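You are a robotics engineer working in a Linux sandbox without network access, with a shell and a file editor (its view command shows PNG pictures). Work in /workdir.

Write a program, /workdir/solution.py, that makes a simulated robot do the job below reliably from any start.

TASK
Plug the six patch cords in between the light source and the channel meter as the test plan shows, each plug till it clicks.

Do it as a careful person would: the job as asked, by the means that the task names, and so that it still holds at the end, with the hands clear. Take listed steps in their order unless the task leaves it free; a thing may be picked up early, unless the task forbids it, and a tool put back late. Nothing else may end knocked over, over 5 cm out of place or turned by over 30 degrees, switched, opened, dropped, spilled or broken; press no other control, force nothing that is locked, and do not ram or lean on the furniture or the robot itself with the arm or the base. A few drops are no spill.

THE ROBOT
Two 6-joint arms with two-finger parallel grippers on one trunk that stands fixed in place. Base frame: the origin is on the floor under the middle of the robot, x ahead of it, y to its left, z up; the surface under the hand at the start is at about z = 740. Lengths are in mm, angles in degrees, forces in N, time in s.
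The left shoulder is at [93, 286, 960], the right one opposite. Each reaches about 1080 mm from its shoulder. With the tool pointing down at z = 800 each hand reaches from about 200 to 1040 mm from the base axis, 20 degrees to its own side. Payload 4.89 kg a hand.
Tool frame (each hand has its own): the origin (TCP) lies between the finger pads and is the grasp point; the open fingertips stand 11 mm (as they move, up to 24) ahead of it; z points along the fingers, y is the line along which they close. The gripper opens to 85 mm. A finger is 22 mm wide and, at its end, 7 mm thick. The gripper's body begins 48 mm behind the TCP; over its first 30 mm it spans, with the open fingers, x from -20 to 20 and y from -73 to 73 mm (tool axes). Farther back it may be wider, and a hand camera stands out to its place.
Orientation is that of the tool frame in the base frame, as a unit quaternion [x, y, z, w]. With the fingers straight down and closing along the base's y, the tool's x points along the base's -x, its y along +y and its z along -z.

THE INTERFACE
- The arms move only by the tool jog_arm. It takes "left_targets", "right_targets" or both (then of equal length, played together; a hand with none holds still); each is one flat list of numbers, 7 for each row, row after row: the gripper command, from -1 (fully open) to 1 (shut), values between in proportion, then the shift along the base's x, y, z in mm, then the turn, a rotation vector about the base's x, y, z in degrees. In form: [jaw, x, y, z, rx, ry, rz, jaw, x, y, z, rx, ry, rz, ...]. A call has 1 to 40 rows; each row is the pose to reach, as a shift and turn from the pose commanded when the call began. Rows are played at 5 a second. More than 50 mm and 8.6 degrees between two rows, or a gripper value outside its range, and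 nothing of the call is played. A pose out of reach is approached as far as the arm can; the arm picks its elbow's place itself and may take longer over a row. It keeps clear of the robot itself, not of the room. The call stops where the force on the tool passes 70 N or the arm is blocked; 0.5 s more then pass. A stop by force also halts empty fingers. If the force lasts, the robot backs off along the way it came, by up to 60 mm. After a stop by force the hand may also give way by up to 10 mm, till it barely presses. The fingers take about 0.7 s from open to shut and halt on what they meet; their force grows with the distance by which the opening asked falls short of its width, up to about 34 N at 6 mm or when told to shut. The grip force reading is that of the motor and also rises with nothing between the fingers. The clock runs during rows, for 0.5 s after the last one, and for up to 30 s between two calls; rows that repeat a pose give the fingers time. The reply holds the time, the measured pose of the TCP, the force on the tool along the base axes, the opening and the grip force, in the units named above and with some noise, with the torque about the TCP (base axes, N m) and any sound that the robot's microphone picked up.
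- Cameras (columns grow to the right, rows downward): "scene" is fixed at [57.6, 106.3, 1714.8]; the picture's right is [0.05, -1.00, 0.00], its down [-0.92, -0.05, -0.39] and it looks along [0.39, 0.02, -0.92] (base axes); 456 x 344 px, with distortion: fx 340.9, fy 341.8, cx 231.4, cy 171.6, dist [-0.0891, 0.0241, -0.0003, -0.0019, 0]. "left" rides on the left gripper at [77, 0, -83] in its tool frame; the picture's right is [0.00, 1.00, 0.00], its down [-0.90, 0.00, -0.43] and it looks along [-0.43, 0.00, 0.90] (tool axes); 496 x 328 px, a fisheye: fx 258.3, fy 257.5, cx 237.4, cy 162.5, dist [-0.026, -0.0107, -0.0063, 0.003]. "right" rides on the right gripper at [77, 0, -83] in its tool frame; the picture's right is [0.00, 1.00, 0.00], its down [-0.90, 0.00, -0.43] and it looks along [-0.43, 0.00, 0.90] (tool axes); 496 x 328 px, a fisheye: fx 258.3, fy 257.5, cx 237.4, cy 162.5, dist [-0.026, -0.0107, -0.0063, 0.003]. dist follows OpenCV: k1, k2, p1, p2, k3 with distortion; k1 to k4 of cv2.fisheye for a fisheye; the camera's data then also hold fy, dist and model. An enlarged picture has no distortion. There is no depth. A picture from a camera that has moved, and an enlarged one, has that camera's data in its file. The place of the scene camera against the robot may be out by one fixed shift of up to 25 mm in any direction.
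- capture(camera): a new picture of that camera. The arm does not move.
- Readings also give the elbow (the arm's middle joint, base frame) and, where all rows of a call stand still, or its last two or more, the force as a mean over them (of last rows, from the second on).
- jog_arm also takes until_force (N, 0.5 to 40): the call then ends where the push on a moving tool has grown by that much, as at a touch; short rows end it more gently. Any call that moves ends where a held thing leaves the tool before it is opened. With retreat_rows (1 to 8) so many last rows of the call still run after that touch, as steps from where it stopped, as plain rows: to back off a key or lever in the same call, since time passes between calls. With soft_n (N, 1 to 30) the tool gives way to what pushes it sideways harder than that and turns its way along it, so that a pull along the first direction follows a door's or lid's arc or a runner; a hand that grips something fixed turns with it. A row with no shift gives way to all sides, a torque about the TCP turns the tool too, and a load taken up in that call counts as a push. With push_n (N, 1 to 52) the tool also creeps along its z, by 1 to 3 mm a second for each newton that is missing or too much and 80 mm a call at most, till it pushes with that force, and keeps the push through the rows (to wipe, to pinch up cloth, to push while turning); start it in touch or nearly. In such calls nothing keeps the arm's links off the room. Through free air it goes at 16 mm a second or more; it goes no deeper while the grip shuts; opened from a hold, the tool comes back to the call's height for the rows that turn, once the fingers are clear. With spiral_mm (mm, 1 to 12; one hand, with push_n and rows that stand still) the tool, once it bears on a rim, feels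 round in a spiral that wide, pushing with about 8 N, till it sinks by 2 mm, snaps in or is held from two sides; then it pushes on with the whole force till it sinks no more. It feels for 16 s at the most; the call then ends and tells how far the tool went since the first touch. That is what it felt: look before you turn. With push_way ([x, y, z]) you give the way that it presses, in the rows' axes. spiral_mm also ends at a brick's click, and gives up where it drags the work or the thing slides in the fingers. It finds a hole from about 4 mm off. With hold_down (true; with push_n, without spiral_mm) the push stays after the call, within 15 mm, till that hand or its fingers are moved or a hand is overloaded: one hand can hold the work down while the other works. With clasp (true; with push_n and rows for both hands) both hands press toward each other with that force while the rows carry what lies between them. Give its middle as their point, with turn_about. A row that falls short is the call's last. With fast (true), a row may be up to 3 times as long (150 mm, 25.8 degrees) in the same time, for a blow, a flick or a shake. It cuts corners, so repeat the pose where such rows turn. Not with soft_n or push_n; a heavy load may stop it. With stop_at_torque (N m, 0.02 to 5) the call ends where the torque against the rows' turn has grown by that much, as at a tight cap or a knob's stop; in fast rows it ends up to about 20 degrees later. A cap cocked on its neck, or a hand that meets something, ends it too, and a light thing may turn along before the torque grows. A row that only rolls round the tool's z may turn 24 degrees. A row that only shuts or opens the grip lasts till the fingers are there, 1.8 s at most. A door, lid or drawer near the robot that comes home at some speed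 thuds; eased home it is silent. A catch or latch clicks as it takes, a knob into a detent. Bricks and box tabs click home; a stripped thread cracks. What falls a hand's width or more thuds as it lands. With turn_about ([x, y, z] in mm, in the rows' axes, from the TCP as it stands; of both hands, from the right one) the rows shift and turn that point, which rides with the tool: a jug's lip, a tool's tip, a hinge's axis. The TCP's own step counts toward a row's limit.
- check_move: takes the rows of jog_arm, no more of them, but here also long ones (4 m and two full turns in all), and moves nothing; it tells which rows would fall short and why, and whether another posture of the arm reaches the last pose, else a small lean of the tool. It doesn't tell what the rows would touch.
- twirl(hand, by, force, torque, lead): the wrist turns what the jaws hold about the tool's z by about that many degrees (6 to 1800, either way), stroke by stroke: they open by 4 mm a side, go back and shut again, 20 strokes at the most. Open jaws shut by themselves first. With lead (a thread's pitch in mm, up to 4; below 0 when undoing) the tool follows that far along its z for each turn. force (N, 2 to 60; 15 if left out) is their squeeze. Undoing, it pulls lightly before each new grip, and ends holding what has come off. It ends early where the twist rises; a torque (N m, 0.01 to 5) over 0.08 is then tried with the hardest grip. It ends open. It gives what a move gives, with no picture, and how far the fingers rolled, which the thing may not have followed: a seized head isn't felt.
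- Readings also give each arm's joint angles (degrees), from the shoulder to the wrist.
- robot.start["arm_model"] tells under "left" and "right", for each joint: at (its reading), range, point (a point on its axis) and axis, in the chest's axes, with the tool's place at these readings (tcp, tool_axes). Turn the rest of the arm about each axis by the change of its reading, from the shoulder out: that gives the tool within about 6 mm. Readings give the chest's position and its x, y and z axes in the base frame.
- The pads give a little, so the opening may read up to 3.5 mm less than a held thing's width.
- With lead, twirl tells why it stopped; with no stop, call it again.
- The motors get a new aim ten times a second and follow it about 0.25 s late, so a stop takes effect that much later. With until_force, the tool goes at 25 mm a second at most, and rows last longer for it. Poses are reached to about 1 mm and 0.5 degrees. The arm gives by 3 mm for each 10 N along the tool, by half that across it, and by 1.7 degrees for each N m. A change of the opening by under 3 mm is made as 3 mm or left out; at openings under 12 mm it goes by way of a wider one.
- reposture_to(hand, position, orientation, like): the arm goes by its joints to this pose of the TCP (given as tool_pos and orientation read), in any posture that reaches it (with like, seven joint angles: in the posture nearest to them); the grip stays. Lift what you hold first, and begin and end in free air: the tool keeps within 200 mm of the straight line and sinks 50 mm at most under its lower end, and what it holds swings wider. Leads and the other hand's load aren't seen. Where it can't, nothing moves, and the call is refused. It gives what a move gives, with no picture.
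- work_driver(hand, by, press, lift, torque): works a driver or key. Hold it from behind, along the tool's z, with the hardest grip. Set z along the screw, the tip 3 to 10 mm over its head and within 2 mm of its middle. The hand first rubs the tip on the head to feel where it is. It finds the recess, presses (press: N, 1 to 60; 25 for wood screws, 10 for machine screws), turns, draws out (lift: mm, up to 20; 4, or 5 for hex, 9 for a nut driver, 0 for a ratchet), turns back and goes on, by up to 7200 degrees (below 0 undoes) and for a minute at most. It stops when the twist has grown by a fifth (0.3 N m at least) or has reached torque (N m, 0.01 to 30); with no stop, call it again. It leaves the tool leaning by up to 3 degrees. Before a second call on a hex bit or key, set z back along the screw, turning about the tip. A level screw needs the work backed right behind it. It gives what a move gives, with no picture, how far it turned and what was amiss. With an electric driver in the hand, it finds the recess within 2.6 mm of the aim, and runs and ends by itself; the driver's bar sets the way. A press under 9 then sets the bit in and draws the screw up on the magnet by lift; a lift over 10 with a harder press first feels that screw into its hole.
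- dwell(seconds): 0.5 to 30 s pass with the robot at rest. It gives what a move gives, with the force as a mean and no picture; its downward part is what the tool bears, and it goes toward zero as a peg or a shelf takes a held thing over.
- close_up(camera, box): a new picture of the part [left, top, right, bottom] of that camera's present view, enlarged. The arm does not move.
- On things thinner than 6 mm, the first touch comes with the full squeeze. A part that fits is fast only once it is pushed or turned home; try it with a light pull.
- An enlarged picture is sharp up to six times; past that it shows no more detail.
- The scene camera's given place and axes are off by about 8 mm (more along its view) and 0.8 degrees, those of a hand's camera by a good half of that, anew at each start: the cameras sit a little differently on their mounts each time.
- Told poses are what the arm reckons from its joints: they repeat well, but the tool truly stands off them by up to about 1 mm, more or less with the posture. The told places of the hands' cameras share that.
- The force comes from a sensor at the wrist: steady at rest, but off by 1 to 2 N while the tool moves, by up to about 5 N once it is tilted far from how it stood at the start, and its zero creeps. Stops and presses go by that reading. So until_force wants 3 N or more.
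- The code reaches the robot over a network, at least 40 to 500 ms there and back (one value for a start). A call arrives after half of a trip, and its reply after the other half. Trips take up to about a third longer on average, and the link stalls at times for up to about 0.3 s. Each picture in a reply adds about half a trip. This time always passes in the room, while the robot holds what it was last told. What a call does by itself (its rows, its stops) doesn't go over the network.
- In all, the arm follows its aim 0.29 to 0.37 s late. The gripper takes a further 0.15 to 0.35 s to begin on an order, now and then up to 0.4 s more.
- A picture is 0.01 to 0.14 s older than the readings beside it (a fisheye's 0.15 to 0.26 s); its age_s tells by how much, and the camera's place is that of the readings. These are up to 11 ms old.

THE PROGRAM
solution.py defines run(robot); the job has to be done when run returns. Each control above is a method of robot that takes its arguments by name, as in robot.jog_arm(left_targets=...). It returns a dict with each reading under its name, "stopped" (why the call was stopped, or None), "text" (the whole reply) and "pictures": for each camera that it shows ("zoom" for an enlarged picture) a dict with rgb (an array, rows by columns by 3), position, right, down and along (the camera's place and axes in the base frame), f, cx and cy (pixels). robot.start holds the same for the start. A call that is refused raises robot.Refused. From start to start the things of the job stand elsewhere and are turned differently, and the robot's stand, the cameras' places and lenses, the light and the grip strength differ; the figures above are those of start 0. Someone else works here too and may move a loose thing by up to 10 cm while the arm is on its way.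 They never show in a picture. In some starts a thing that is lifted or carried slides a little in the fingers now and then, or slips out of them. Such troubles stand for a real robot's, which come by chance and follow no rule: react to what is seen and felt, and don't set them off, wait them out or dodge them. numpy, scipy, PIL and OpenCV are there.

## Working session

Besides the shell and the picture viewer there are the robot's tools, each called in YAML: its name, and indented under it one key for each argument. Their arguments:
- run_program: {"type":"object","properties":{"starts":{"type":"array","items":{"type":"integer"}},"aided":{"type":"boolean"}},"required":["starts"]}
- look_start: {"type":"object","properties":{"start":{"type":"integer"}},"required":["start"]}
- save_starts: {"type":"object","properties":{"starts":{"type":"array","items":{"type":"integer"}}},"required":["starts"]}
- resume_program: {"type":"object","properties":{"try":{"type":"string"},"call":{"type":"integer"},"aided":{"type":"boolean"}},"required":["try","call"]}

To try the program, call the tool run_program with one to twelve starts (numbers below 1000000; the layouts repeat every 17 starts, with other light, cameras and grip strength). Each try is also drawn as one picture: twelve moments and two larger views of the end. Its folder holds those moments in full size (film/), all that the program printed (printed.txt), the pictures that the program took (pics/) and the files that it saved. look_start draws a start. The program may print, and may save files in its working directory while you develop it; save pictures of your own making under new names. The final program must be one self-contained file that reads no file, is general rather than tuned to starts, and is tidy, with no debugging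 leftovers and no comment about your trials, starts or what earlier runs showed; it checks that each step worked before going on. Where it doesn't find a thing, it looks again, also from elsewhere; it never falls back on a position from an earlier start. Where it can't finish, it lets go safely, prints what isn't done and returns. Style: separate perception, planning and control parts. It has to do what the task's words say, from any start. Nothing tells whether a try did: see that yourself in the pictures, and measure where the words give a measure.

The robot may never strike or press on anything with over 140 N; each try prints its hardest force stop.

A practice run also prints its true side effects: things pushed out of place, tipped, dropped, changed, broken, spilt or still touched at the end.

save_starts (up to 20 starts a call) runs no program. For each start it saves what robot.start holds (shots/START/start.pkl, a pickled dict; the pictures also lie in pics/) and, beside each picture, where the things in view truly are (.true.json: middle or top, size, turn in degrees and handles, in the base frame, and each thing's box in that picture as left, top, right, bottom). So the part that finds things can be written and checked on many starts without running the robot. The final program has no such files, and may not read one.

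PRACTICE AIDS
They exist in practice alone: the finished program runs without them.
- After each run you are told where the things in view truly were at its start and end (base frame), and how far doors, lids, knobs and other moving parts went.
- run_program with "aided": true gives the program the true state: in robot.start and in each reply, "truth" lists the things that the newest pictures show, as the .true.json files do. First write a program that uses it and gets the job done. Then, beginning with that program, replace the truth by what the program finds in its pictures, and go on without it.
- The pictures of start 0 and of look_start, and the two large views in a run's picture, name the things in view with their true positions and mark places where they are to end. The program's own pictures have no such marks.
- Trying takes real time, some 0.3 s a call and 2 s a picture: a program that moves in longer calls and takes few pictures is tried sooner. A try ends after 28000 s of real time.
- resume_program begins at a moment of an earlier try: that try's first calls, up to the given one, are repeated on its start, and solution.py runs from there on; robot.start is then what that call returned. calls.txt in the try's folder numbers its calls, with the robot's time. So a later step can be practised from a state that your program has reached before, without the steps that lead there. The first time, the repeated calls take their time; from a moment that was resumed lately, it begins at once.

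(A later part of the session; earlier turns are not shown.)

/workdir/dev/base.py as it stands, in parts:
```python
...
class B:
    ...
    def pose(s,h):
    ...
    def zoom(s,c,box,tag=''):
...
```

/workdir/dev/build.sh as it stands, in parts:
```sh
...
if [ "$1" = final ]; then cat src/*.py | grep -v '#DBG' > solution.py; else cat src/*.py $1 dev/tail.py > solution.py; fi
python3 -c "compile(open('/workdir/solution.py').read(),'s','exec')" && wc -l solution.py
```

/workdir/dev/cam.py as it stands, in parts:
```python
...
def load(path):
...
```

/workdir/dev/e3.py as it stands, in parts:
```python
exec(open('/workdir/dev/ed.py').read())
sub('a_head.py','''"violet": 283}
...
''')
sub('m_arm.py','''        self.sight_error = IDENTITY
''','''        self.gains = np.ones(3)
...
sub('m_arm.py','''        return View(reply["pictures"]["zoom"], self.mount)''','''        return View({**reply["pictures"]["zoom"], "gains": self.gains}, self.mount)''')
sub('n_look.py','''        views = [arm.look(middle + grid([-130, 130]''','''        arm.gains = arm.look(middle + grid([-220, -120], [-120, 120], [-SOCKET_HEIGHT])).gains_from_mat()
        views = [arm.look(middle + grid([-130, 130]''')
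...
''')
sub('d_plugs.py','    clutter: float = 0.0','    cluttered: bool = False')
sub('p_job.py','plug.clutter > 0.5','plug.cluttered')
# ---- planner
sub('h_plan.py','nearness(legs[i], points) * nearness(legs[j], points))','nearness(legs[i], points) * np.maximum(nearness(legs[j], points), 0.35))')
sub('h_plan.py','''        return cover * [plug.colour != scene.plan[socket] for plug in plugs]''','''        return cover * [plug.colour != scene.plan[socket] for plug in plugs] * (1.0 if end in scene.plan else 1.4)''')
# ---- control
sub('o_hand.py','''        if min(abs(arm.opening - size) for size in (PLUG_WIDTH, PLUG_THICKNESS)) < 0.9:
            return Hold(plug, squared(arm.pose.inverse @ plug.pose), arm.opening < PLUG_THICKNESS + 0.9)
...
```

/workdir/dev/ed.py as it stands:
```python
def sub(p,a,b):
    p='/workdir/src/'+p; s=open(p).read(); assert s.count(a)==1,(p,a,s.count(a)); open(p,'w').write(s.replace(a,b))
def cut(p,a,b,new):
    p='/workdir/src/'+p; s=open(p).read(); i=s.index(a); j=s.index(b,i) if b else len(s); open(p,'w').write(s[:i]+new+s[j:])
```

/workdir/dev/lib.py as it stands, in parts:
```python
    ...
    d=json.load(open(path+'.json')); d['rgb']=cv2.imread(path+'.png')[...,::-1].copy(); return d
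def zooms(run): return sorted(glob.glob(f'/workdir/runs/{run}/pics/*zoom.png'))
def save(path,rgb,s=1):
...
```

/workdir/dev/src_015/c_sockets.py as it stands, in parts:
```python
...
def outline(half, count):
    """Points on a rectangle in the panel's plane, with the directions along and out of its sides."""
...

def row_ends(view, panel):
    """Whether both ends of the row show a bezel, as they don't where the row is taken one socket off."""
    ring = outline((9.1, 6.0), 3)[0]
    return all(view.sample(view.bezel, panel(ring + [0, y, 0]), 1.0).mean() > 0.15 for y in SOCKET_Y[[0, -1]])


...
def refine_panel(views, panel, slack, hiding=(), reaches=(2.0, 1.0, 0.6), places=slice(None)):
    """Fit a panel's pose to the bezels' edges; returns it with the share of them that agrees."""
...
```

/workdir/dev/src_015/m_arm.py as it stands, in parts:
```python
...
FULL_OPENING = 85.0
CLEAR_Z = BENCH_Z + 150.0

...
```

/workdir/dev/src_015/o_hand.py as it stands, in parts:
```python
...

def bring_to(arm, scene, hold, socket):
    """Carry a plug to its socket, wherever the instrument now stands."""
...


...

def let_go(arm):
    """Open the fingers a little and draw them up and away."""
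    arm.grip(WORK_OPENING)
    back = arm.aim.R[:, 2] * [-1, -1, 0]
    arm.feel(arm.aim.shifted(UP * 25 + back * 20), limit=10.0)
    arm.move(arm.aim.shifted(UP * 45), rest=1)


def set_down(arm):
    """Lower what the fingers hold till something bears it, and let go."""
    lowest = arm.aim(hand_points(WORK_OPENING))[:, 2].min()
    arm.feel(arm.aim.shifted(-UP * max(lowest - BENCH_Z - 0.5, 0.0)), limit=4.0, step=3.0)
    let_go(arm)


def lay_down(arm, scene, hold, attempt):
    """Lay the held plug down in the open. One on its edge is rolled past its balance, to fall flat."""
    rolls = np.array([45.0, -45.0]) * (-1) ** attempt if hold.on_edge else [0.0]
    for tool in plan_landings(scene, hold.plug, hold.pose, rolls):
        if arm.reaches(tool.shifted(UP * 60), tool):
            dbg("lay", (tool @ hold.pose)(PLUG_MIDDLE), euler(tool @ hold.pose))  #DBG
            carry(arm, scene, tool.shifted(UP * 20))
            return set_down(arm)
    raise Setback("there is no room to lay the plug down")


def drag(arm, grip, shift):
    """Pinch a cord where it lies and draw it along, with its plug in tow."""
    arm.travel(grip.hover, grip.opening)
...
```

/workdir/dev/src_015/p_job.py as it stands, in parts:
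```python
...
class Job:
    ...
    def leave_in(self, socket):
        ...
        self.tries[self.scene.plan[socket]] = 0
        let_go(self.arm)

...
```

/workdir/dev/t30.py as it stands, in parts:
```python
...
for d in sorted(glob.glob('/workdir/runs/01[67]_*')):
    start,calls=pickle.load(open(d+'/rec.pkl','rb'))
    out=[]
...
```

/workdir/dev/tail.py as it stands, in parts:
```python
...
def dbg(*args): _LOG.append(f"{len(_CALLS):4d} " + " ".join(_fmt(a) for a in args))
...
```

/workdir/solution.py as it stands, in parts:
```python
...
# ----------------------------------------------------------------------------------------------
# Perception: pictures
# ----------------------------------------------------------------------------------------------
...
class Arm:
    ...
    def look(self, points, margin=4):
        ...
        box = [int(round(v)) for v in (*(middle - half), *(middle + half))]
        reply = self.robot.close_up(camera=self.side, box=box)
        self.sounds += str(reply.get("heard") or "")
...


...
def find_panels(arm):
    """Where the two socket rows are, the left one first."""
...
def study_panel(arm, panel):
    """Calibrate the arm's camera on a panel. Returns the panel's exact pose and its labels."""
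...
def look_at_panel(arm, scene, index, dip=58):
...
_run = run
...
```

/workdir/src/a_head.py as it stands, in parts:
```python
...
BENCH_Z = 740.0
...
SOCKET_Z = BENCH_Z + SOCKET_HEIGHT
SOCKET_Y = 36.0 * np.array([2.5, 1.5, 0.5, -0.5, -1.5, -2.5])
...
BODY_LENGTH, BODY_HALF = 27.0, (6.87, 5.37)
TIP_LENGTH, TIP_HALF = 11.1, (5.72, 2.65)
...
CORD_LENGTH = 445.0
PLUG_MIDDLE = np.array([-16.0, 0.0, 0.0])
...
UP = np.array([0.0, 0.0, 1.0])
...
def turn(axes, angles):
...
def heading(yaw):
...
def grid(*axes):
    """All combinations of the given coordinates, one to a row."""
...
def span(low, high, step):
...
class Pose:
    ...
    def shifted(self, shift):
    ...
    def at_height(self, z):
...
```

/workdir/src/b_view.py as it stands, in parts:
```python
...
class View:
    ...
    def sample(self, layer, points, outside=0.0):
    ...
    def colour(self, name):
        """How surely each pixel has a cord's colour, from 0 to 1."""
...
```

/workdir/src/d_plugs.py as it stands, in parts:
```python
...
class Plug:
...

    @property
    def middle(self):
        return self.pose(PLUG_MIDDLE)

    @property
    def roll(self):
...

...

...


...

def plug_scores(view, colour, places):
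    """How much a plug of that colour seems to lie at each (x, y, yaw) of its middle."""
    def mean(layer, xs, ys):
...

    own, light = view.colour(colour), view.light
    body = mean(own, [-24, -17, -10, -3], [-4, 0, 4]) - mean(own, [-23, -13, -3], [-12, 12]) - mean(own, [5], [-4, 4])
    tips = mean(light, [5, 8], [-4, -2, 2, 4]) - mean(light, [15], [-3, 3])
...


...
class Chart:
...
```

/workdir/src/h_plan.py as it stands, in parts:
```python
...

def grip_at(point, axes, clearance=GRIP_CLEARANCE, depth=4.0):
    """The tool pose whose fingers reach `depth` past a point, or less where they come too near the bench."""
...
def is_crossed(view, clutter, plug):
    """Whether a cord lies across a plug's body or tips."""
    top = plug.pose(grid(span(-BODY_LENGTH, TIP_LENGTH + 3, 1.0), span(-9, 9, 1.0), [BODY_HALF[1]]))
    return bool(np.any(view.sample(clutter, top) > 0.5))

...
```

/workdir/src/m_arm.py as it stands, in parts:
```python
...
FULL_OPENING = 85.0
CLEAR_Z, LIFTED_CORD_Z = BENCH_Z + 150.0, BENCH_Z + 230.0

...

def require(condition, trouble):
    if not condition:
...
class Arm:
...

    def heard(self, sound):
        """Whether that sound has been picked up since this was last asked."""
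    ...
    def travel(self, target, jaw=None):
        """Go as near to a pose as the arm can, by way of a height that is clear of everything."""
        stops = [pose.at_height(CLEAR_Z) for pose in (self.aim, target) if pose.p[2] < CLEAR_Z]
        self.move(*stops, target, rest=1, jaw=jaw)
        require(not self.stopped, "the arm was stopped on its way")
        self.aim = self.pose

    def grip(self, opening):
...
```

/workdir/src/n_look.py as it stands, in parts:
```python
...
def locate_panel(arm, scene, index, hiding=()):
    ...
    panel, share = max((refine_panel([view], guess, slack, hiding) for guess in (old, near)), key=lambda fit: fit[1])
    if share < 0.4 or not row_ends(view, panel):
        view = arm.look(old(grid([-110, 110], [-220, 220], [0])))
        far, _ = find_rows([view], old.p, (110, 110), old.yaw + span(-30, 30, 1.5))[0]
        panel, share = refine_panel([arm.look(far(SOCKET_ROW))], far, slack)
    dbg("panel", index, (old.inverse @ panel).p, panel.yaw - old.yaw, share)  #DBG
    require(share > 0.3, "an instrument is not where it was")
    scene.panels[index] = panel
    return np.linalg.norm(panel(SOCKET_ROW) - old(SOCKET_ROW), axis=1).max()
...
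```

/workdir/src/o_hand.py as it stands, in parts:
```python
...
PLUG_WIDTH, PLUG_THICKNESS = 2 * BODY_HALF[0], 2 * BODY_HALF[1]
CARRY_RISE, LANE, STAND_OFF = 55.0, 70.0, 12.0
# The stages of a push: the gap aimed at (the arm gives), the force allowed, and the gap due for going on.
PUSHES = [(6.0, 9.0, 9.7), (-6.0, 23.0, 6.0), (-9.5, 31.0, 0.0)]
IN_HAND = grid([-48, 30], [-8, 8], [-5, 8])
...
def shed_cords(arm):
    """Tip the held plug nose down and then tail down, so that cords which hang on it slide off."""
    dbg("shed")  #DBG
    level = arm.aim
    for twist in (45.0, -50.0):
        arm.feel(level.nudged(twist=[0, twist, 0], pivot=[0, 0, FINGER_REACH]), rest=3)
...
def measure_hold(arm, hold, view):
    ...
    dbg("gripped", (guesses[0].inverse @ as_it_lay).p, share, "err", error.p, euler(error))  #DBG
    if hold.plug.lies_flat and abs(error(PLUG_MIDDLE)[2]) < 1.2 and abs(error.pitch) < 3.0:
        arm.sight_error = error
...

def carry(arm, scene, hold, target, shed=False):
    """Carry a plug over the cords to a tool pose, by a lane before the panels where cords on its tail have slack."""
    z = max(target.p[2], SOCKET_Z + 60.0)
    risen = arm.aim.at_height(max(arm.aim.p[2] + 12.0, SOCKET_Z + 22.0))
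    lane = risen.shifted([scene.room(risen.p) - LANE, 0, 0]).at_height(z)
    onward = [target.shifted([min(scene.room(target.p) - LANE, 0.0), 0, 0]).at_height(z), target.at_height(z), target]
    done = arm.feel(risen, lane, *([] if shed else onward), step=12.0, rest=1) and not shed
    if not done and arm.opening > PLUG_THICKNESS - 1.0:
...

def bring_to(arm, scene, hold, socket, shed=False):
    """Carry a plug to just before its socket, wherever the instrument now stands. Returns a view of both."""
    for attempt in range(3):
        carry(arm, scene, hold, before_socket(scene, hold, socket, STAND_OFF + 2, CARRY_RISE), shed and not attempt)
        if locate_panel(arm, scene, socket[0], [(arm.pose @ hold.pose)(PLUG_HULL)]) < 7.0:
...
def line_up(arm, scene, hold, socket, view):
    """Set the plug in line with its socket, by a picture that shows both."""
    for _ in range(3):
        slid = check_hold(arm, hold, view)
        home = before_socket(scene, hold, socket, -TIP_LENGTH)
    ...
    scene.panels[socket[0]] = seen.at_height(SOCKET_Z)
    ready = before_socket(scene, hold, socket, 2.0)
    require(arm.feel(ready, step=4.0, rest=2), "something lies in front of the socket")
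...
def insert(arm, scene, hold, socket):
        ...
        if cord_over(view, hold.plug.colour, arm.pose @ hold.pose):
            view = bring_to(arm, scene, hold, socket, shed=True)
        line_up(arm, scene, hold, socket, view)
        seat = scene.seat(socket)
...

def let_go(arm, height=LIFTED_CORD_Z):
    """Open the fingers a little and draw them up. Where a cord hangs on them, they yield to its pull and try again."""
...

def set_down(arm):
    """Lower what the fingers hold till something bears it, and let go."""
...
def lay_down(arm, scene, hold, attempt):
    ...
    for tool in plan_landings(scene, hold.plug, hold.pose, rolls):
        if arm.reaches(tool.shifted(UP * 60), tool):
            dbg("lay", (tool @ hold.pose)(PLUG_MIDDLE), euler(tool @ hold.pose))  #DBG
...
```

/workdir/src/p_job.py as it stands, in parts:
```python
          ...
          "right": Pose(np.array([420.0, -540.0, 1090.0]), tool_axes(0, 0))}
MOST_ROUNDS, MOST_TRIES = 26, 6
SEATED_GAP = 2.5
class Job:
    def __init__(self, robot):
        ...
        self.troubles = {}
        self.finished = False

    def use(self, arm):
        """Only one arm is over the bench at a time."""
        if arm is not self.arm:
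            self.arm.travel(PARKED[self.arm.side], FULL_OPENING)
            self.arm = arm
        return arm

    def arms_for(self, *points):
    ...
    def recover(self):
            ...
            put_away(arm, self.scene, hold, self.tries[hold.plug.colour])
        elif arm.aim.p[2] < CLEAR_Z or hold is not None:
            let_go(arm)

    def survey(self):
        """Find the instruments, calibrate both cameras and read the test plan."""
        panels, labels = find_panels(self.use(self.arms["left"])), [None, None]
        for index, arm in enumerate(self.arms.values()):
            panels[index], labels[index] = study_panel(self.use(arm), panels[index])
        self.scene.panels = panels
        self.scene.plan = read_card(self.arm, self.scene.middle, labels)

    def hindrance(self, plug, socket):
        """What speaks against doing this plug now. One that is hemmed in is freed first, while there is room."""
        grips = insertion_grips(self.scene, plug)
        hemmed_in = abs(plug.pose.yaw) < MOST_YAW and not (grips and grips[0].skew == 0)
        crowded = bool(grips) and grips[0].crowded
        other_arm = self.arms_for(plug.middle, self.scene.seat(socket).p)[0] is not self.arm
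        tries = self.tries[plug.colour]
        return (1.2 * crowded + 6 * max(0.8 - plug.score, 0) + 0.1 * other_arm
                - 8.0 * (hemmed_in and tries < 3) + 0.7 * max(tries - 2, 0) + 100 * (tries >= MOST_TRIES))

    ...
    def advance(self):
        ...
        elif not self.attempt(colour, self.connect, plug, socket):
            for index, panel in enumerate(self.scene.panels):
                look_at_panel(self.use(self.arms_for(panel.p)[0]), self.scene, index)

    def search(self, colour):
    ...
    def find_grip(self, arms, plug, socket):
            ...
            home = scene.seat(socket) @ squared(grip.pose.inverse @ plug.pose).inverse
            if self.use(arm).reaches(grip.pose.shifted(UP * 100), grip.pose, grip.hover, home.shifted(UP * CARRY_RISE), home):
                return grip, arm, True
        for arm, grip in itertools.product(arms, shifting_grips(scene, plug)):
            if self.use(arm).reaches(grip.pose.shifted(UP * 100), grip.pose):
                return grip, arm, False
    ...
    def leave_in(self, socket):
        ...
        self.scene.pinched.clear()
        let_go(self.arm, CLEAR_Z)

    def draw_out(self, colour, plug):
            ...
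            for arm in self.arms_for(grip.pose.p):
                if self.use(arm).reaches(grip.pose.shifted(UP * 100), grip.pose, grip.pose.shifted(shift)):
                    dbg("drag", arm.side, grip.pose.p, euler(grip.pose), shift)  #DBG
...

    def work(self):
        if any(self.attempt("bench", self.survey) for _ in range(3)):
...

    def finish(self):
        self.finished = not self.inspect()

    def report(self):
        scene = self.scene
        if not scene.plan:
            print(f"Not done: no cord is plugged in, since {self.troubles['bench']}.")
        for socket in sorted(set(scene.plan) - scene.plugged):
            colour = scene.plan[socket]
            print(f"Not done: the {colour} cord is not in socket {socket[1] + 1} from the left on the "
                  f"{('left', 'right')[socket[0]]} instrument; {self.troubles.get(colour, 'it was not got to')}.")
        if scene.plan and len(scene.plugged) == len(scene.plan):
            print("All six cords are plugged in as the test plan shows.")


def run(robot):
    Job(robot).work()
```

```bash
cd /workdir && cp -r src dev/src_017 && cat > dev/x3.py <<'E'
exec(open('/workdir/dev/ed.py').read())
# plugs
sub('d_plugs.py','def plug_scores(view, colour, places):','def plug_scores(view, own, light, places):')
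sub('d_plugs.py','''    """How much a plug of that colour seems to lie at each (x, y, yaw) of its middle."""''','''    """How much a plug seems to lie at each (x, y, yaw) of its middle, by the layers of its colour and of white."""''')
sub('d_plugs.py','''    own, light = view.colour(colour), view.light
    body =''','''    body =''')
sub('d_plugs.py','plug_scores(view, colour, places)','plug_scores(view, own, view.light, places)')
sub('c_sockets.py','''def row_ends(view, panel):
    """Whether both ends of the row show a bezel, as they don't where the row is taken one socket off."""
    ring = outline((9.1, 6.0), 3)[0]
    return all(view.sample(view.bezel, panel(ring + [0, y, 0]), 1.0).mean() > 0.15 for y in SOCKET_Y[[0, -1]])''',
'''def row_ends(view, panel, unseen):
    """Whether both ends of the row show a bezel, as they don't where the row is taken one socket off."""
    ring = outline((9.1, 6.0), 3)[0]
    return all(view.sample(view.bezel, panel(ring + [0, y, 0]), unseen).mean() > 0.15 for y in SOCKET_Y[[0, -1]])''')
sub('n_look.py','''    if share < 0.4 or not row_ends(view, panel):''','''    if share < 0.4 or not row_ends(view, panel, unseen=1.0):''')
sub('n_look.py','''        panel, share = refine_panel([arm.look(far(SOCKET_ROW))], far, slack)
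    dbg("panel", index, (old.inverse @ panel).p, panel.yaw - old.yaw, share)  #DBG
    require(share > 0.3, "an instrument is not where it was")
''','''        view = arm.look(far(SOCKET_ROW))
        panel, share = refine_panel([view], far, slack)
        dbg("far panel", index, (old.inverse @ panel).p, panel.yaw - old.yaw, share)  #DBG
        require(share > 0.3 and row_ends(view, panel, unseen=0.0), "an instrument is not where it was")
    dbg("panel", index, (old.inverse @ panel).p, panel.yaw - old.yaw, share)  #DBG
''')
sub('h_plan.py','''    """Whether a cord lies across a plug's body or tips."""
    top = plug.pose(grid(span(-BODY_LENGTH, TIP_LENGTH + 3, 1.0), span(-9, 9, 1.0), [BODY_HALF[1]]))
    return bool(np.any(view.sample(clutter, top) > 0.5))''','''    """Whether a cord lies across a plug, or may hang in the air above its tips."""
    top = plug.pose(grid(span(-BODY_LENGTH, TIP_LENGTH + 3, 1.0), span(-9, 9, 1.0), [BODY_HALF[1]]))
    air = plug.pose(grid(span(0, TIP_LENGTH + 3, 1.0), span(-7, 7, 1.0), [0]))[:, None] + np.outer([25, 50], UP)
    return bool(np.any(view.sample(clutter, np.vstack([top, *air])) > 0.5))''')
sub('h_plan.py','''def grip_at(''','''def leaning(tool, axes):
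    """The tool turned about its fingertips to other axes."""
    return Pose(tool([0, 0, FINGER_REACH]) - axes[:, 2] * FINGER_REACH, axes)


def grip_at(''')
# arm
sub('m_arm.py','CLEAR_Z, LIFTED_CORD_Z = BENCH_Z + 150.0, BENCH_Z + 230.0','CLEAR_Z = BENCH_Z + 150.0')
sub('m_arm.py','''        """Go as near to a pose as the arm can, by way of a height that is clear of everything."""
        stops = [pose.at_height(CLEAR_Z) for pose in (self.aim, target) if pose.p[2] < CLEAR_Z]
        self.move(*stops, target, rest=1, jaw=jaw)
        require(not self.stopped, "the arm was stopped on its way")
        self.aim = self.pose
''','''        """Go as near to a pose as the arm can: fast at a height that is clear of everything, by feel below it."""
        if self.is_low:
            require(self.feel(self.aim.at_height(CLEAR_Z), step=15.0), "the hand does not come up")
        descends = target.p[2] < CLEAR_Z - 15.0
        self.move(target.at_height(CLEAR_Z) if descends else target, rest=1, jaw=jaw)
        require(not self.stopped, "the arm was stopped on its way")
        self.aim = self.pose
        if descends:
            require(self.feel(target, step=15.0, rest=1), "something is in the hand's way")
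''')
sub('m_arm.py','''    def heard(self''','''    @property
    def is_low(self):
        return self.aim.p[2] < CLEAR_Z - 20.0

    def heard(self''')
# hand
sub('o_hand.py','''CARRY_RISE, LANE, STAND_OFF = 55.0, 70.0, 12.0
''','''CARRY_RISE, LANE, STAND_OFF = 55.0, 70.0, 12.0
TAUT_Z = SOCKET_Z + CORD_LENGTH / 2 + 30.0
''')
sub('o_hand.py','def carry(arm, scene, hold, target, shed=False):','def carry(arm, scene, hold, target):')
sub('o_hand.py','SOCKET_Z + 22.0','SOCKET_Z + 40.0')
sub('o_hand.py','''arm.feel(risen, lane, *([] if shed else onward), step=12.0, rest=1) and not shed''','''arm.feel(risen, lane, *onward, step=12.0, rest=1)''')
sub('o_hand.py','def bring_to(arm, scene, hold, socket, shed=False):','def bring_to(arm, scene, hold, socket):')
sub('o_hand.py','''    for attempt in range(3):
        carry(arm, scene, hold, before_socket(scene, hold, socket, STAND_OFF + 2, CARRY_RISE), shed and not attempt)''','''    for _ in range(3):
        carry(arm, scene, hold, before_socket(scene, hold, socket, STAND_OFF + 2, CARRY_RISE))''')
sub('o_hand.py','''            view = bring_to(arm, scene, hold, socket, shed=True)
''','''            origin = hold.plug.middle - [max(110.0 - scene.room(hold.plug.middle), 30.0), 0, 0]
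            carry(arm, scene, hold, Pose(origin, arm.aim.R).at_height(SOCKET_Z + 60.0))
            shed_cords(arm)
            view = bring_to(arm, scene, hold, socket)
''')
sub('o_hand.py','for twist in (45.0, -50.0):','for twist in (-50.0, 55.0):')
sub('o_hand.py','"""Tip the held plug nose down and then tail down,','"""Tip the held plug tail down and then nose down,')
sub('o_hand.py','ready = before_socket(scene, hold, socket, 2.0)','ready = before_socket(scene, hold, socket, 2.0, rise=0.2)')
sub('o_hand.py','if hold.plug.lies_flat and abs(error(PLUG_MIDDLE)[2]) < 1.2','if hold.plug.lies_flat and share > 0.6 and abs(error(PLUG_MIDDLE)[2]) < 1.2')
cut('o_hand.py','def let_go(','def set_down(','''def let_go(arm):
    """Open the fingers a little and feel the way up, to where any cord that hung on them would have come taut.

    They lean back on the way, so that it slides off. Where it holds, they yield to its pull and lean round in turn.
    """
    arm.grip(WORK_OPENING)
    idle, yaw = arm.force, arm.aim.yaw + 180
    arm.feel(arm.aim.shifted(UP * 25 - arm.aim.R[:, 2] * [20, 20, 0]), limit=10.0)
    for aside in (0, 0, 90, -90, 180, 0, 90, -90):
        clear = arm.aim.at_height(max(arm.aim.p[2] + 30.0, CLEAR_Z))
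        top = leaning(clear, tool_axes(yaw, -10.0)).at_height(max(clear.p[2], TAUT_Z))
        arm.feel(clear, top, limit=5.5, step=15.0, rest=1)
        dbg("risen", arm.pose.p, arm.force - idle, bool(arm.stopped))  #DBG
        if arm.stopped:
            pull = arm.force - idle
            bearing = np.degrees(np.arctan2(pull[1], pull[0]))
            slack = arm.aim.shifted(heading(bearing) * 30).at_height(max(arm.aim.p[2] - 30, min(arm.aim.p[2], CLEAR_Z)))
            dbg("hooked", bearing)  #DBG
            arm.feel(slack, leaning(slack, tool_axes(bearing + aside, 35.0) @ turn("z", bearing + aside - yaw)))
        elif arm.is_low:
            # The arm is folded too tightly to rise with its tool leaning.
            arm.feel(leaning(arm.aim, tool_axes(yaw, 0.0)))
        else:
            return
    raise Stuck("a cord is caught on the hand")


''')
sub('m_arm.py','''def require(''','''class Stuck(Exception):
    """The hand cannot be got clear."""


def require(''')
sub('o_hand.py','if arm.reaches(tool.shifted(UP * 60), tool):','if arm.reaches(tool.at_height(CLEAR_Z), tool):')
# job
sub('p_job.py','MOST_ROUNDS, MOST_TRIES = 26, 6','MOST_ROUNDS, MOST_TRIES, MOST_SURVEYS = 36, 9, 4')
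sub('p_job.py','''        self.finished = False

''','''        self.oriented = self.finished = False

''')
sub('p_job.py','''            self.arm.travel(PARKED[self.arm.side], FULL_OPENING)
            self.arm = arm
        return arm
''','''            self.park()
            self.arm = arm
        return arm

    def park(self):
        arm = self.arm
        arm.travel(PARKED[arm.side], FULL_OPENING)
        require(np.linalg.norm(arm.pose.p - PARKED[arm.side].p) < 80.0, "the arm does not get out of the way")
''')
sub('p_job.py','elif arm.aim.p[2] < CLEAR_Z or hold is not None:','elif arm.is_low or hold is not None:')
sub('p_job.py','''        self.scene.plan = read_card(self.arm, self.scene.middle, labels)
''','''        self.scene.plan = self.scene.plan or read_card(self.arm, self.scene.middle, labels)
''')
sub('p_job.py','''        return (1.2 * crowded + 6 * max(0.8 - plug.score, 0) + 0.1 * other_arm
                - 8.0 * (hemmed_in and tries < 3) + 0.7 * max(tries - 2, 0) + 100 * (tries >= MOST_TRIES))''','''        urgency = 8.0 if hemmed_in else 2.0 if tries and self.scene.anchor(plug.colour) else 0.0
        return (1.2 * crowded + 6 * max(0.8 - plug.score, 0) + 0.1 * other_arm
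                - urgency * (tries < 3) + 0.7 * max(tries - 2, 0) + 100 * (tries >= MOST_TRIES))''')
sub('p_job.py','reaches(grip.pose.shifted(UP * 100), grip.pose, grip.hover, home','reaches(grip.pose.at_height(CLEAR_Z), grip.pose, grip.hover, home')
sub('p_job.py','''reaches(grip.pose.shifted(UP * 100), grip.pose):''','''reaches(grip.pose.at_height(CLEAR_Z), grip.pose):''')
sub('p_job.py','''reaches(grip.pose.shifted(UP * 100), grip.pose, grip.pose.shifted(shift)):''','''reaches(grip.pose.at_height(CLEAR_Z), grip.pose, grip.pose.shifted(shift + UP * 12)):''')
sub('p_job.py','let_go(self.arm, CLEAR_Z)','let_go(self.arm)')
cut('p_job.py','    def work(self):','    def report(','''    def finish(self):
        self.finished = not self.inspect()

    def work(self):
        """Go on step by step. After a setback that is not one plug's, the bench is surveyed anew."""
        for _ in range(MOST_ROUNDS):
            step = self.survey if not self.oriented else self.advance if self.open_colours() else self.finish
            self.oriented = self.attempt("bench", step)
            self.tries["bench"] += not self.oriented
            if self.finished or self.tries["bench"] >= MOST_SURVEYS:
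                break
        self.attempt("bench", self.park)

''')
sub('p_job.py','''        self.scene.plan = self.scene.plan or''','''        self.scene.plan = self.scene.plan or''')
sub('p_job.py','''    Job(robot).work()
''','''    job = Job(robot)
    try:
        job.work()
    except Stuck as trouble:
        print(f"Stopped with the fingers open, since {trouble}.")
    job.report()
''')
E
python3 dev/x3.py && python3 - <<'E'
exec(open('/workdir/dev/lib.py').read())
for b,y in ((0,0),(90,0),(-130,20),(180,-50)):
    R=tool_axes(b,35.0)@turn('z',b-y); print(R[:,2],Pose(np.zeros(3),R).yaw+180, Rotation.from_matrix(R@tool_axes(y,0).T).magnitude()*57.3)
E
```

```text
[ 0.57  0.   -0.82] 360.0 35.002578148746274
[ 0.    0.57 -0.82] 0.0 35.002578148746274
[-0.37 -0.44 -0.82] 14.823262224798327 35.00257814874627
[-0.57  0.   -0.82] 304.5026935519898 35.002578148746274
```

```bash
cd /workdir && cat > dev/x3.py <<'E'
exec(open('/workdir/dev/ed.py').read())
sub('o_hand.py','for twist in (-50.0, 55.0):','for twist in (-35.0, 55.0):')
sub('o_hand.py','Pose(origin, arm.aim.R).at_height(SOCKET_Z + 60.0))','Pose(origin, arm.aim.R).at_height(arm.aim.p[2] + CARRY_RISE))')
cut('p_job.py','    def survey(self):','    def hindrance(','''    def survey(self):
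        """Find the instruments. The first time, calibrate both cameras on them and read the test plan."""
        scene, labels = self.scene, [None, None]
        scene.panels = find_panels(self.use(self.arms["left"]))
        if scene.plan:
            return self.check_panels()
        for index, arm in enumerate(self.arms.values()):
            scene.panels[index], labels[index] = study_panel(self.use(arm), scene.panels[index])
        scene.plan = read_card(self.arm, scene.middle, labels)

    def check_panels(self):
        for index, panel in enumerate(self.scene.panels):
            look_at_panel(self.use(self.arms_for(panel.p)[0]), self.scene, index)

''')
sub('p_job.py','''            for index, panel in enumerate(self.scene.panels):
                look_at_panel(self.use(self.arms_for(panel.p)[0]), self.scene, index)
''','''            self.check_panels()
''')
E
python3 dev/x3.py; cat > dev/resume.py <<'E'
"""resume.py RUN CALL snippet : replay RUN's own program offline up to CALL, embed its state, build solution.py"""
import sys,pickle,base64,zlib,glob,os,cv2,numpy as np,types,subprocess
run,N,snippet=sys.argv[1],int(sys.argv[2]),sys.argv[3]
d=f'/workdir/runs/{run}'; start,calls=pickle.load(open(d+'/rec.pkl','rb'))
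files=sorted(glob.glob(d+'/pics/*zoom.png'),key=lambda f:int(os.path.basename(f).split('_')[0]))
mod=types.ModuleType('old'); sys.modules['old']=mod; exec(compile(open(d+'/solution.py').read(),'old','exec'),mod.__dict__)
class Done(BaseException): pass
state={}
def plain(o):
    if type(o).__module__=='old':
        n=type(o).__name__
        if n=='Chart': return ('@Chart',dict(low=o.low,shape=o.cells.shape,layers={k:np.rint(v*255).astype(np.uint8) for k,v in o.layers.items()}))
        return ('@'+n,{k:plain(v) for k,v in o.__dict__.items() if k not in('robot','lens')})
    if type(o) in(list,tuple,set): return type(o)(plain(v) for v in o)
    if type(o) is dict: return {k:plain(v) for k,v in o.items()}
    return o
class R:
    Refused=type('Refused',(Exception,),{}); n=0; z=0
    def __getattr__(s,name):
        def call(**kw):
            if s.n==N:
                f=sys._getframe()
                while f:
                    me=f.f_locals.get('self')
                    if type(me).__name__=='Job':
                        state.update(scene=plain(me.scene),hold=plain(me.hold),tries=me.tries,side=me.arm.side,arms={k:plain(a) for k,a in me.arms.items()})
                        if 'socket' in f.f_locals: state['socket']=f.f_locals['socket']
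                    f=f.f_back
                print('next would be',name); raise Done
            n,k,r,dt=calls[s.n]; s.n+=1; assert n==name,(s.n,n,name)
            if name=='close_up':
                if k['box']!=kw['box']: print('box differs',s.n)
                r=dict(r); r['pictures']={'zoom':dict(r['pictures']['zoom'],rgb=cv2.imread(files[s.z])[...,::-1].copy())}; s.z+=1
            return r
        return call
R.start=start
cache=f'/workdir/dev/state_{run}_{N}.pkl'
if os.path.exists(cache): state=pickle.load(open(cache,'rb'))
else:
    try: mod._run(R())
    except Done: pass
    state['start']=dict(start,pictures={k:dict(v,rgb=v['rgb'].shape) for k,v in start['pictures'].items()}); pickle.dump(state,open(cache,'wb'))
blob=base64.b64encode(zlib.compress(pickle.dumps(state))).decode()
open('/workdir/dev/_resume.py','w').write('''
import pickle,base64,zlib,types
def _build(o):
    if type(o) is tuple and len(o)==2 and isinstance(o[0],str) and o[0][0]=='@':
        x=object.__new__(globals()[o[0][1:]])
        if o[0]=='@Chart':
            x.low=o[1]['low']; s=o[1]['shape']; x.cells=grid(x.low[0]+1.5*np.arange(s[0]),x.low[1]+1.5*np.arange(s[1]),[BENCH_Z+2]).reshape(s); x.layers={k:(v/255).astype(np.float32) for k,v in o[1]['layers'].items()}
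        else: x.__dict__.update({k:_build(v) for k,v in o[1].items()})
        return x
    if type(o) in(list,tuple,set): return type(o)(_build(v) for v in o)
    if type(o) is dict: return {k:_build(v) for k,v in o.items()}
    return o
def run(robot):
    S=pickle.loads(zlib.decompress(base64.b64decode("'''+blob+'''")))
    for p in S['start']['pictures'].values(): p['rgb']=np.zeros(p['rgb'],np.uint8)
    now=robot.start; robot.start=S['start']; job=Job(robot); robot.start=now
    for k,a in job.arms.items():
        a.__dict__.update({k:_build(v) for k,v in S['arms'][k][1].items()})
    scene=job.scene=_build(S['scene']); hold=job.hold=_build(S['hold']); job.tries=S['tries']; arm=job.arm=job.arms[S['side']]; socket=S.get('socket'); job.oriented=True
    '''+snippet.replace('\n','\n    ')+'\n')
subprocess.run(['/workdir/dev/build.sh','dev/_resume.py'])
E
time python3 dev/resume.py 017_start49 282 'arm.jaw=0.0
job.leave_in(socket); arm.look(arm.pose(IN_HAND)); look_over_bench(arm,scene)'; tail -3 runs/017_start49/calls.txt; sed -n 280,284p runs/017_start49/calls.txt | cut -c1-200; ls -la solution.py
```

```text
1950 solution.py
next would be jog_arm
697 1705.0 s close_up
698 1705.9 s close_up
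699 1709.3 s jog_arm
280 593.0 s jog_arm
281 596.4 s jog_arm
282 597.8 s jog_arm
283 599.5 s jog_arm
284 601.5 s jog_arm
-rw-r--r-- 1 agent agent 120676 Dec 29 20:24 solution.py
real	0m45.634s
user	0m45.451s
sys	0m0.710s
```

resume_program:
  try: "017_start49"
  call: 282

```text
start 49: the program ran to its end; ended at 627 s after 12 calls; force stops 0; side effects: none; picture: runs/018_start49/film.png
truly, at the start (base frame, mm): orange patch cord middle [316.0, 233.0, 742.0]; orange plug middle [453.0, 253.0, 745.0], turned -92.0 degrees; orange plug middle [451.0, 205.0, 745.0], turned -92.0 degrees; blue patch cord middle [357.0, 114.0, 743.0]; blue plug middle [487.0, 159.0, 745.0], turned -81.0 degrees; blue plug middle [495.0, 112.0, 745.0], turned -82.0 degrees; teal patch cord middle [362.0, 72.0, 742.0]; teal plug middle [500.0, 69.0, 745.0], turned -101.0 degrees; teal plug middle [490.0, 22.0, 745.0], turned -102.0 degrees; green patch cord middle [294.0, -65.0, 743.0]; green plug middle [423.0, -19.0, 745.0], turned -83.0 degrees; green plug middle [433.0, -66.0, 746.0], turned -83.0 degrees; purple patch cord middle [342.0, -85.0, 743.0]; purple plug middle [476.0, -116.0, 745.0], turned -113.0 degrees; purple plug middle [458.0, -161.0, 745.0], turned -112.0 degrees; yellow patch cord middle [323.0, -288.0, 742.0]
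truly, at the end (base frame, mm): orange patch cord middle [368.0, 184.0, 751.0]; orange plug middle [453.0, 253.0, 745.0], turned -93.0 degrees; orange plug middle [534.0, 158.0, 785.0], turned -90.0 degrees; blue patch cord middle [520.0, -6.0, 820.0]; blue plug middle [516.0, -187.0, 785.0], turned -101.0 degrees; blue plug middle [534.0, 50.0, 786.0], turned -90.0 degrees; teal patch cord middle [473.0, 128.0, 781.0]; teal plug middle [534.0, 230.0, 785.0], turned -90.0 degrees; teal plug middle [417.0, 67.0, 747.0], turned 19.0 degrees; green patch cord middle [430.0, -37.0, 765.0]; green plug middle [534.0, 86.0, 785.0], turned -90.0 degrees; green plug middle [531.0, -82.0, 785.0], turned -98.0 degrees; purple patch cord middle [412.0, -92.0, 752.0]; purple plug middle [491.0, -113.0, 745.0], turned -165.0 degrees; purple plug middle [511.0, -224.0, 785.0], turned -99.0 degrees; yellow patch cord middle [323.0, -288.0, 742.0]
real 67 s, in calls 65 s
```

```bash
cd /workdir && cat runs/018_start49/log.txt | cut -c1-200; python3 dev/calls.py 018_start49 | cut -c1-220; ls runs/018_start49/film runs/018_start49/pics | tail -25
```

```text
   3 risen [523.60 85.30 915.30] [0.90 -1.77 -1.43] True
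   3 hooked -63.05
   5 risen [546.20 59.40 1038.20] [2.10 0.93 0.07] False
  12 overview or1.00/0.0(453,253,-2) ye1.00/0.0(460,-295,6) ye1.00/0.0(455,-248,6) aq0.93/0.0(416,66,-110) vi1.00/1.0(491,-114,-76) views 3
1 jog l 3 [0.5, 0.0, 0.0, 0.0, 0.0, 0.0, 0.0]  [527.9, 85.7, 806.0] [-1.1, -0.6, 0.2] 22.3  7s
2 jog l 4 [0.5, -5.3, 0.1, 25.0, 0.0, 0.0, 0.0] {'until_force': 10.0} [522.5, 86.4, 831.1] [0.0, -1.2, -0.3] 22.3  8s
3 jog l 15 [0.5, 10.5, -0.1, 206.2, 0.2, 25.5, 0.0] {'until_force': 5.5} [523.6, 85.3, 915.3] [-0.3, -2.4, -1.5] 22.9 stopped=stopped in row 7 (left hand): the force on the tool changed by as much as was asked; the comma
4 jog l 9 [0.5, 11.7, -14.7, -29.1, -30.8, -5.6, -2.6] {'until_force': 7.0} [536.2, 71.5, 886.4] [0.0, -0.3, 0.0] 22.3  12s
5 jog l 12 [0.5, 10.3, -12.2, 151.4, 31.3, 25.6, -2.7] {'until_force': 5.5} [546.2, 59.4, 1038.2] [0.9, 0.3, 0.0] 22.3  4s
6 zoom [197, 164, 279, 307]
7 jog l 7 [-1.0, -92.7, 191.4, 126.8, -0.0, -4.5, 0.3]  [453.3, 250.3, 1164.7] [0.8, -0.1, -0.4] 85.3  1s
8 zoom [143, 5, 336, 196]
9 jog l 7 [-1.0, 0.7, -249.3, -0.4, -0.1, 0.0, -0.5]  [454.5, 1.4, 1164.4] [0.5, 1.0, 0.2] 85.3  2s
10 zoom [141, 5, 334, 195]
11 jog l 7 [-1.0, -0.5, -250.4, -0.1, -0.3, 0.0, -0.1]  [453.9, -249.3, 1164.4] [0.2, 0.8, -0.1] 85.3  2s
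12 zoom [143, 5, 335, 196]
runs/018_start49/film:
00_0s.png
01_21s.png
02_45s.png
03_81s.png
04_107s.png
05_136s.png
06_178s.png
07_230s.png
08_309s.png
09_407s.png
10_518s.png
11_627s.png

runs/018_start49/pics:
333_zoom.json
333_zoom.png
336_zoom.json
336_zoom.png
338_zoom.json
338_zoom.png
340_zoom.json
340_zoom.png
```

View /workdir/runs/018_start49/film.png

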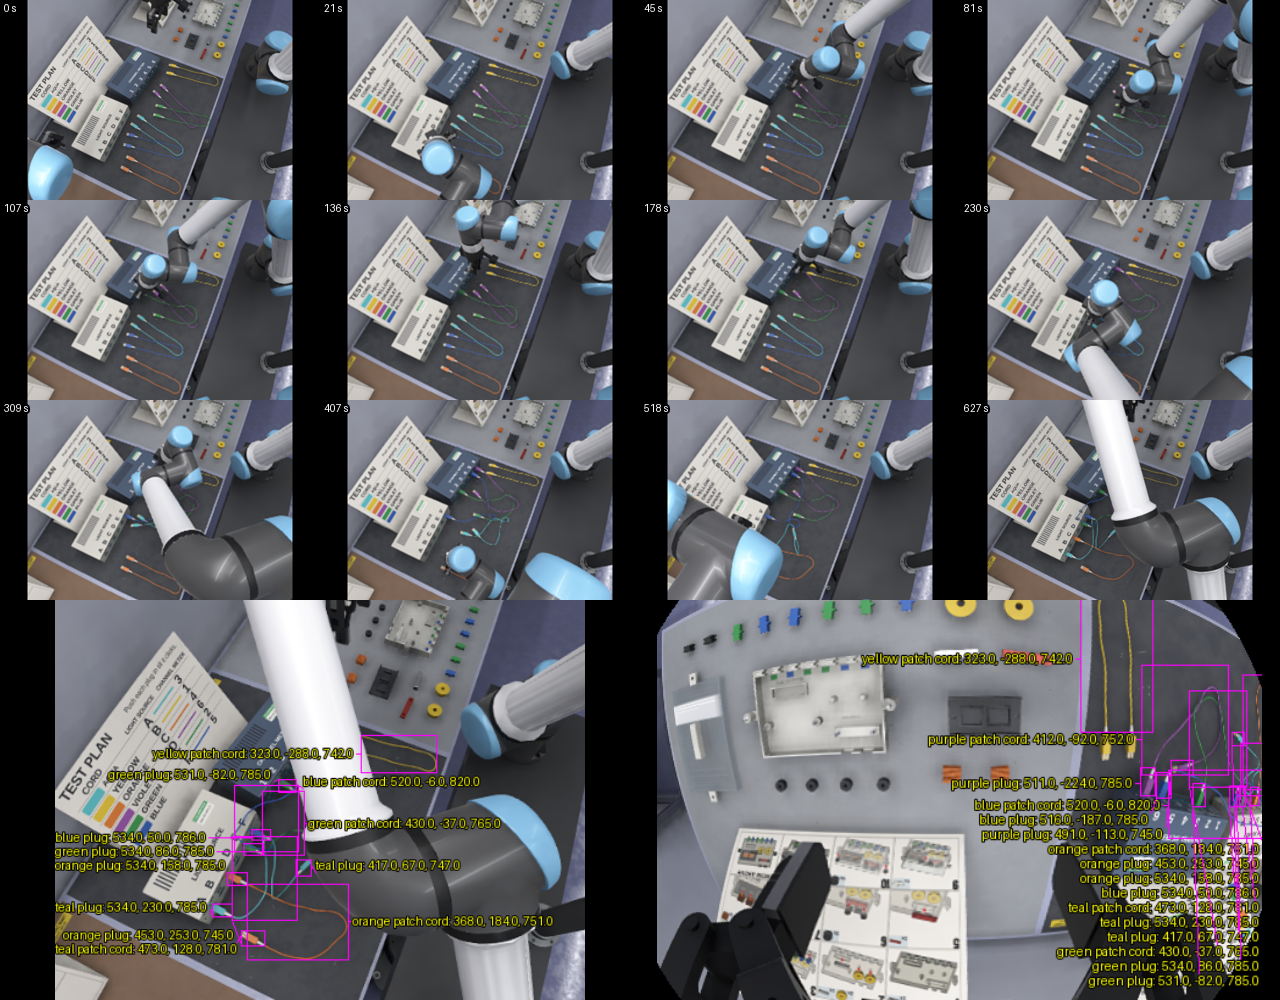

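```bash
cd /workdir && python3 dev/resume.py 017_start49 265 'insert(arm, scene, hold, socket); job.leave_in(socket); job.work(); job.report()'
```

```text
1949 solution.py
next would be jog_arm
```

resume_program:
  try: "017_start49"
  call: 265

```text
start 49: the program ran to its end; ended at 1284 s after 309 calls; force stops 0; side effects: none; picture: runs/019_start49/film.png
truly, at the start (base frame, mm): orange patch cord middle [316.0, 233.0, 742.0]; orange plug middle [453.0, 253.0, 745.0], turned -92.0 degrees; orange plug middle [451.0, 205.0, 745.0], turned -92.0 degrees; blue patch cord middle [357.0, 114.0, 743.0]; blue plug middle [487.0, 159.0, 745.0], turned -81.0 degrees; blue plug middle [495.0, 112.0, 745.0], turned -82.0 degrees; teal patch cord middle [362.0, 72.0, 742.0]; teal plug middle [500.0, 69.0, 745.0], turned -101.0 degrees; teal plug middle [490.0, 22.0, 745.0], turned -102.0 degrees; green patch cord middle [294.0, -65.0, 743.0]; green plug middle [423.0, -19.0, 745.0], turned -83.0 degrees; green plug middle [433.0, -66.0, 746.0], turned -83.0 degrees; purple patch cord middle [342.0, -85.0, 743.0]; purple plug middle [476.0, -116.0, 745.0], turned -113.0 degrees; purple plug middle [458.0, -161.0, 745.0], turned -112.0 degrees; yellow patch cord middle [323.0, -288.0, 742.0]
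truly, at the end (base frame, mm): orange patch cord middle [425.0, 21.0, 762.0]; orange plug middle [521.0, -153.0, 785.0], turned -98.0 degrees; orange plug middle [534.0, 158.0, 785.0], turned -90.0 degrees; blue patch cord middle [468.0, -10.0, 770.0]; blue plug middle [516.0, -188.0, 785.0], turned -99.0 degrees; blue plug middle [534.0, 50.0, 785.0], turned -90.0 degrees; teal patch cord middle [452.0, 127.0, 765.0]; teal plug middle [534.0, 230.0, 785.0], turned -90.0 degrees; teal plug middle [419.0, 68.0, 747.0], turned 48.0 degrees; green patch cord middle [412.0, -15.0, 755.0]; green plug middle [534.0, 86.0, 785.0], turned -90.0 degrees; green plug middle [531.0, -82.0, 785.0], turned -98.0 degrees; purple patch cord middle [429.0, -37.0, 760.0]; purple plug middle [534.0, 122.0, 785.0], turned -90.0 degrees; purple plug middle [511.0, -224.0, 785.0], turned -99.0 degrees; yellow patch cord middle [440.0, 73.0, 768.0]
Not done: the aqua cord is not in socket 3 from the left on the right instrument; the plug can be taken neither by its body nor by its cord.
real 856 s, in calls 825 s
```

```bash
cd /workdir && cat runs/019_start49/log.txt | grep -v -E " (gap|panel|socket|inhand|gripped|closed|down|carried|start|push) " | cut -c1-250; python3 dev/brief.py 019_start49
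```

```text
   5 shed
  21 risen [532.90 85.50 1037.30] [1.10 1.66 0.49] False
  27 overview or1.00/0.0(452,254,-2) ye1.00/0.0(460,-296,6) ye1.00/0.0(455,-248,8) aq0.91/1.0(419,67,-76) vi1.00/1.0(486,-111,-62) views 3
  27 costs vi-111>03:-4.14 ye-248>10:4.95 aq67>12:5.24 ye-248>01:5.82 ye-296>10:7.12 or254>13:7.42 drags 
  27 ===== violet (0, 3) try 1
  28 drag left [440.66 -35.05 762.80] [130.00 0.00 180.00] [-100.00 -0.00 0.00]
  33 pinched 2.30 [0.54 -0.15 1.70] [0.08 0.03 0.22]
  38 risen [343.10 -38.10 1037.30] [0.51 0.51 -0.27] False
  44 overview or1.00/0.0(451,253,-2) ye1.00/0.0(460,-296,8) ye1.00/0.0(455,-248,6) aq0.90/1.0(419,67,-76) vi1.00/0.0(420,-74,-34) views 3
  44 costs vi-74>03:2.50 aq67>12:4.18 ye-248>10:4.95 ye-248>01:6.11 ye-296>10:7.38 ye-296>01:8.86 drags 
  44 ===== violet (0, 3) try 2
  49 above [420.34 -74.62 745.50] [-34.00 0.00 0.00] 1.00
  52 behind [421.33 -75.37 745.50] [-35.13 0.00 0.00] 0.84 True
  53 route 1 [] grip [144.87 15.00 180.00] 22.00
  60 free 24.00 False
  73 risen [534.80 122.10 1037.40] [1.71 1.48 -0.59] False
  79 overview or1.00/0.0(453,254,-4) ye1.00/0.0(460,-295,6) ye1.00/0.0(455,-248,8) aq0.81/1.0(419,66,-76) views 3
  79 costs aq66>12:3.18 ye-248>10:3.68 ye-248>01:4.98 ye-295>10:6.10 or254>13:6.87 ye-295>01:7.60 drags 
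  79 ===== aqua (1, 2) try 1
  84 SETBACK no plug is seen there
  95 overview or1.00/0.0(452,252,-2) ye1.00/0.0(453,-249,6) ye1.00/0.0(460,-296,6) aq0.53/0.0(503,223,-172) views 3
  95 costs aq223>12:1.07 ye-249>10:1.82 or252>13:1.86 ye-249>01:3.22 ye-296>10:4.24 ye-296>01:5.72 drags 
  95 ===== aqua (1, 2) try 2
  95 SETBACK the plug can be taken neither by its body nor by its cord
 107 overview or1.00/0.0(451,251,-2) ye1.00/0.0(454,-249,6) ye1.00/0.0(460,-296,6) aq0.51/0.0(503,223,-172) views 3
 107 costs aq223>12:1.17 or251>13:1.84 ye-249>10:1.84 ye-249>01:3.26 ye-296>10:4.26 ye-296>01:5.76 drags 
 107 ===== aqua (1, 2) try 3
 107 SETBACK the plug can be taken neither by its body nor by its cord
 119 overview or1.00/0.0(451,252,-2) ye1.00/0.0(453,-250,6) ye1.00/0.0(459,-297,6) aq0.47/0.0(404,104,116) views 3
 119 costs ye-250>10:3.01 or252>13:3.44 ye-250>01:4.33 aq104>12:5.28 ye-297>10:5.42 ye-297>01:7.01 drags 
 119 ===== yellow (1, 0) try 1
 124 above [454.02 -247.90 745.50] [6.00 0.00 0.00] 1.00
 127 behind [454.22 -247.52 745.50] [6.88 0.00 0.00] 0.75 True
 128 route 1 [] grip [-173.12 15.00 -180.00] 22.00
 134 free 0.00 False
 147 risen [535.00 -46.10 1037.40] [-1.34 -1.14 -0.69] False
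 153 overview or1.00/0.0(451,252,-4) ye1.00/0.0(460,-297,2) aq0.52/0.0(503,223,-172) views 3
 153 costs ye-297>01:1.68 or252>13:1.80 aq223>12:3.80 drags 
 153 ===== yellow (0, 1) try 1
 156 above [459.01 -295.07 745.50] [2.00 0.00 0.00] 0.97
 159 behind [460.37 -294.85 745.50] [1.22 0.00 0.00] 0.79 True
 160 route 1 [] grip [-178.78 15.00 -180.00] 22.00
 166 free 0.00 False
 178 risen [532.30 194.20 1037.50] [-1.28 -1.51 -0.72] False
 184 overview or1.00/0.0(451,252,-4) aq0.54/0.0(503,223,-170) views 3
 184 costs or252>13:1.59 aq223>12:3.40 drags 
 184 ===== orange (1, 3) try 1
 189 above [451.01 252.78 745.50] [-4.00 0.00 0.00] 1.00
 192 behind [452.17 253.26 745.50] [-3.32 0.00 0.00] 0.72 True
 193 route 1 [] grip [176.68 15.00 180.00] 22.00
 199 free 0.00 False
 213 risen [519.50 -152.30 1037.30] [-1.42 -0.92 -0.59] False
 219 overview aq0.50/0.0(502,223,-170) views 3
 219 costs aq223>12:2.88 drags 
 219 ===== aqua (1, 2) try 4
 219 SETBACK the plug can be taken neither by its body nor by its cord
 231 overview aq0.50/0.0(501,224,-176) views 3
 231 costs aq224>12:3.55 drags 
 231 ===== aqua (1, 2) try 5
 231 SETBACK the plug can be taken neither by its body nor by its cord
 243 overview aq0.53/0.0(503,223,-170) views 3
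 243 costs aq223>12:4.10 drags 
 243 ===== aqua (1, 2) try 6
 243 SETBACK the plug can be taken neither by its body nor by its cord
 255 overview aq0.53/0.0(503,223,-172) views 3
 255 costs aq223>12:4.81 drags 
 255 ===== aqua (1, 2) try 7
 255 SETBACK the plug can be taken neither by its body nor by its cord
 267 overview aq0.46/1.0(404,103,116) views 3
 267 costs aq103>12:8.43 drags 
 267 ===== aqua (1, 2) try 8
 272 SETBACK no plug is seen there
 284 overview aq0.52/0.0(504,223,-174) views 3
 284 costs aq223>12:6.24 drags 
 284 ===== aqua (1, 2) try 9
 284 SETBACK the plug can be taken neither by its body nor by its cord
 299 inspect 0 {0: -0.0, 1: -0.2, 2: -0.2, 3: -0.5, 4: -2.0, 5: -0.3}
 308 inspect 1 {0: -0.3, 1: -0.0, 2: None, 3: -0.5, 4: -0.3, 5: -0.3}
## 019_start49
 | 8.4/6N -0.0/16N*
  27 vioD t1 DRAG
  44 vioD t2 @52(421,-75,-35) back24 | 8.2/6N -0.9/15N*
  79 aqu3 t1 !no plug is seen there
  95 aqu3 t2 !can be taken neither b
 107 aqu3 t3 !can be taken neither b
 119 yel1 t1 @127(454,-248,7) | 6.6/3N -1.5/13N*
 153 yelB t1 @159(460,-295,1) | 7.0/3N -0.9/15N*
 184 ora4 t1 @192(452,253,-3) | 6.9/4N -1.2/13N*
 219 aqu3 t4 !can be taken neither b
 231 aqu3 t5 !can be taken neither b
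 243 aqu3 t6 !can be taken neither b
 255 aqu3 t7 !can be taken neither b
 267 aqu3 t8 !no plug is seen there
 284 aqu3 t9 !can be taken neither b
299 inspect 0 {0: -0.0, 1: -0.2, 2: -0.2, 3: -0.5, 4: -2.0, 5: -0.3}
308 inspect 1 {0: -0.3, 1: -0.0, 2: None, 3: -0.5, 4: -0.3, 5: -0.3}
```

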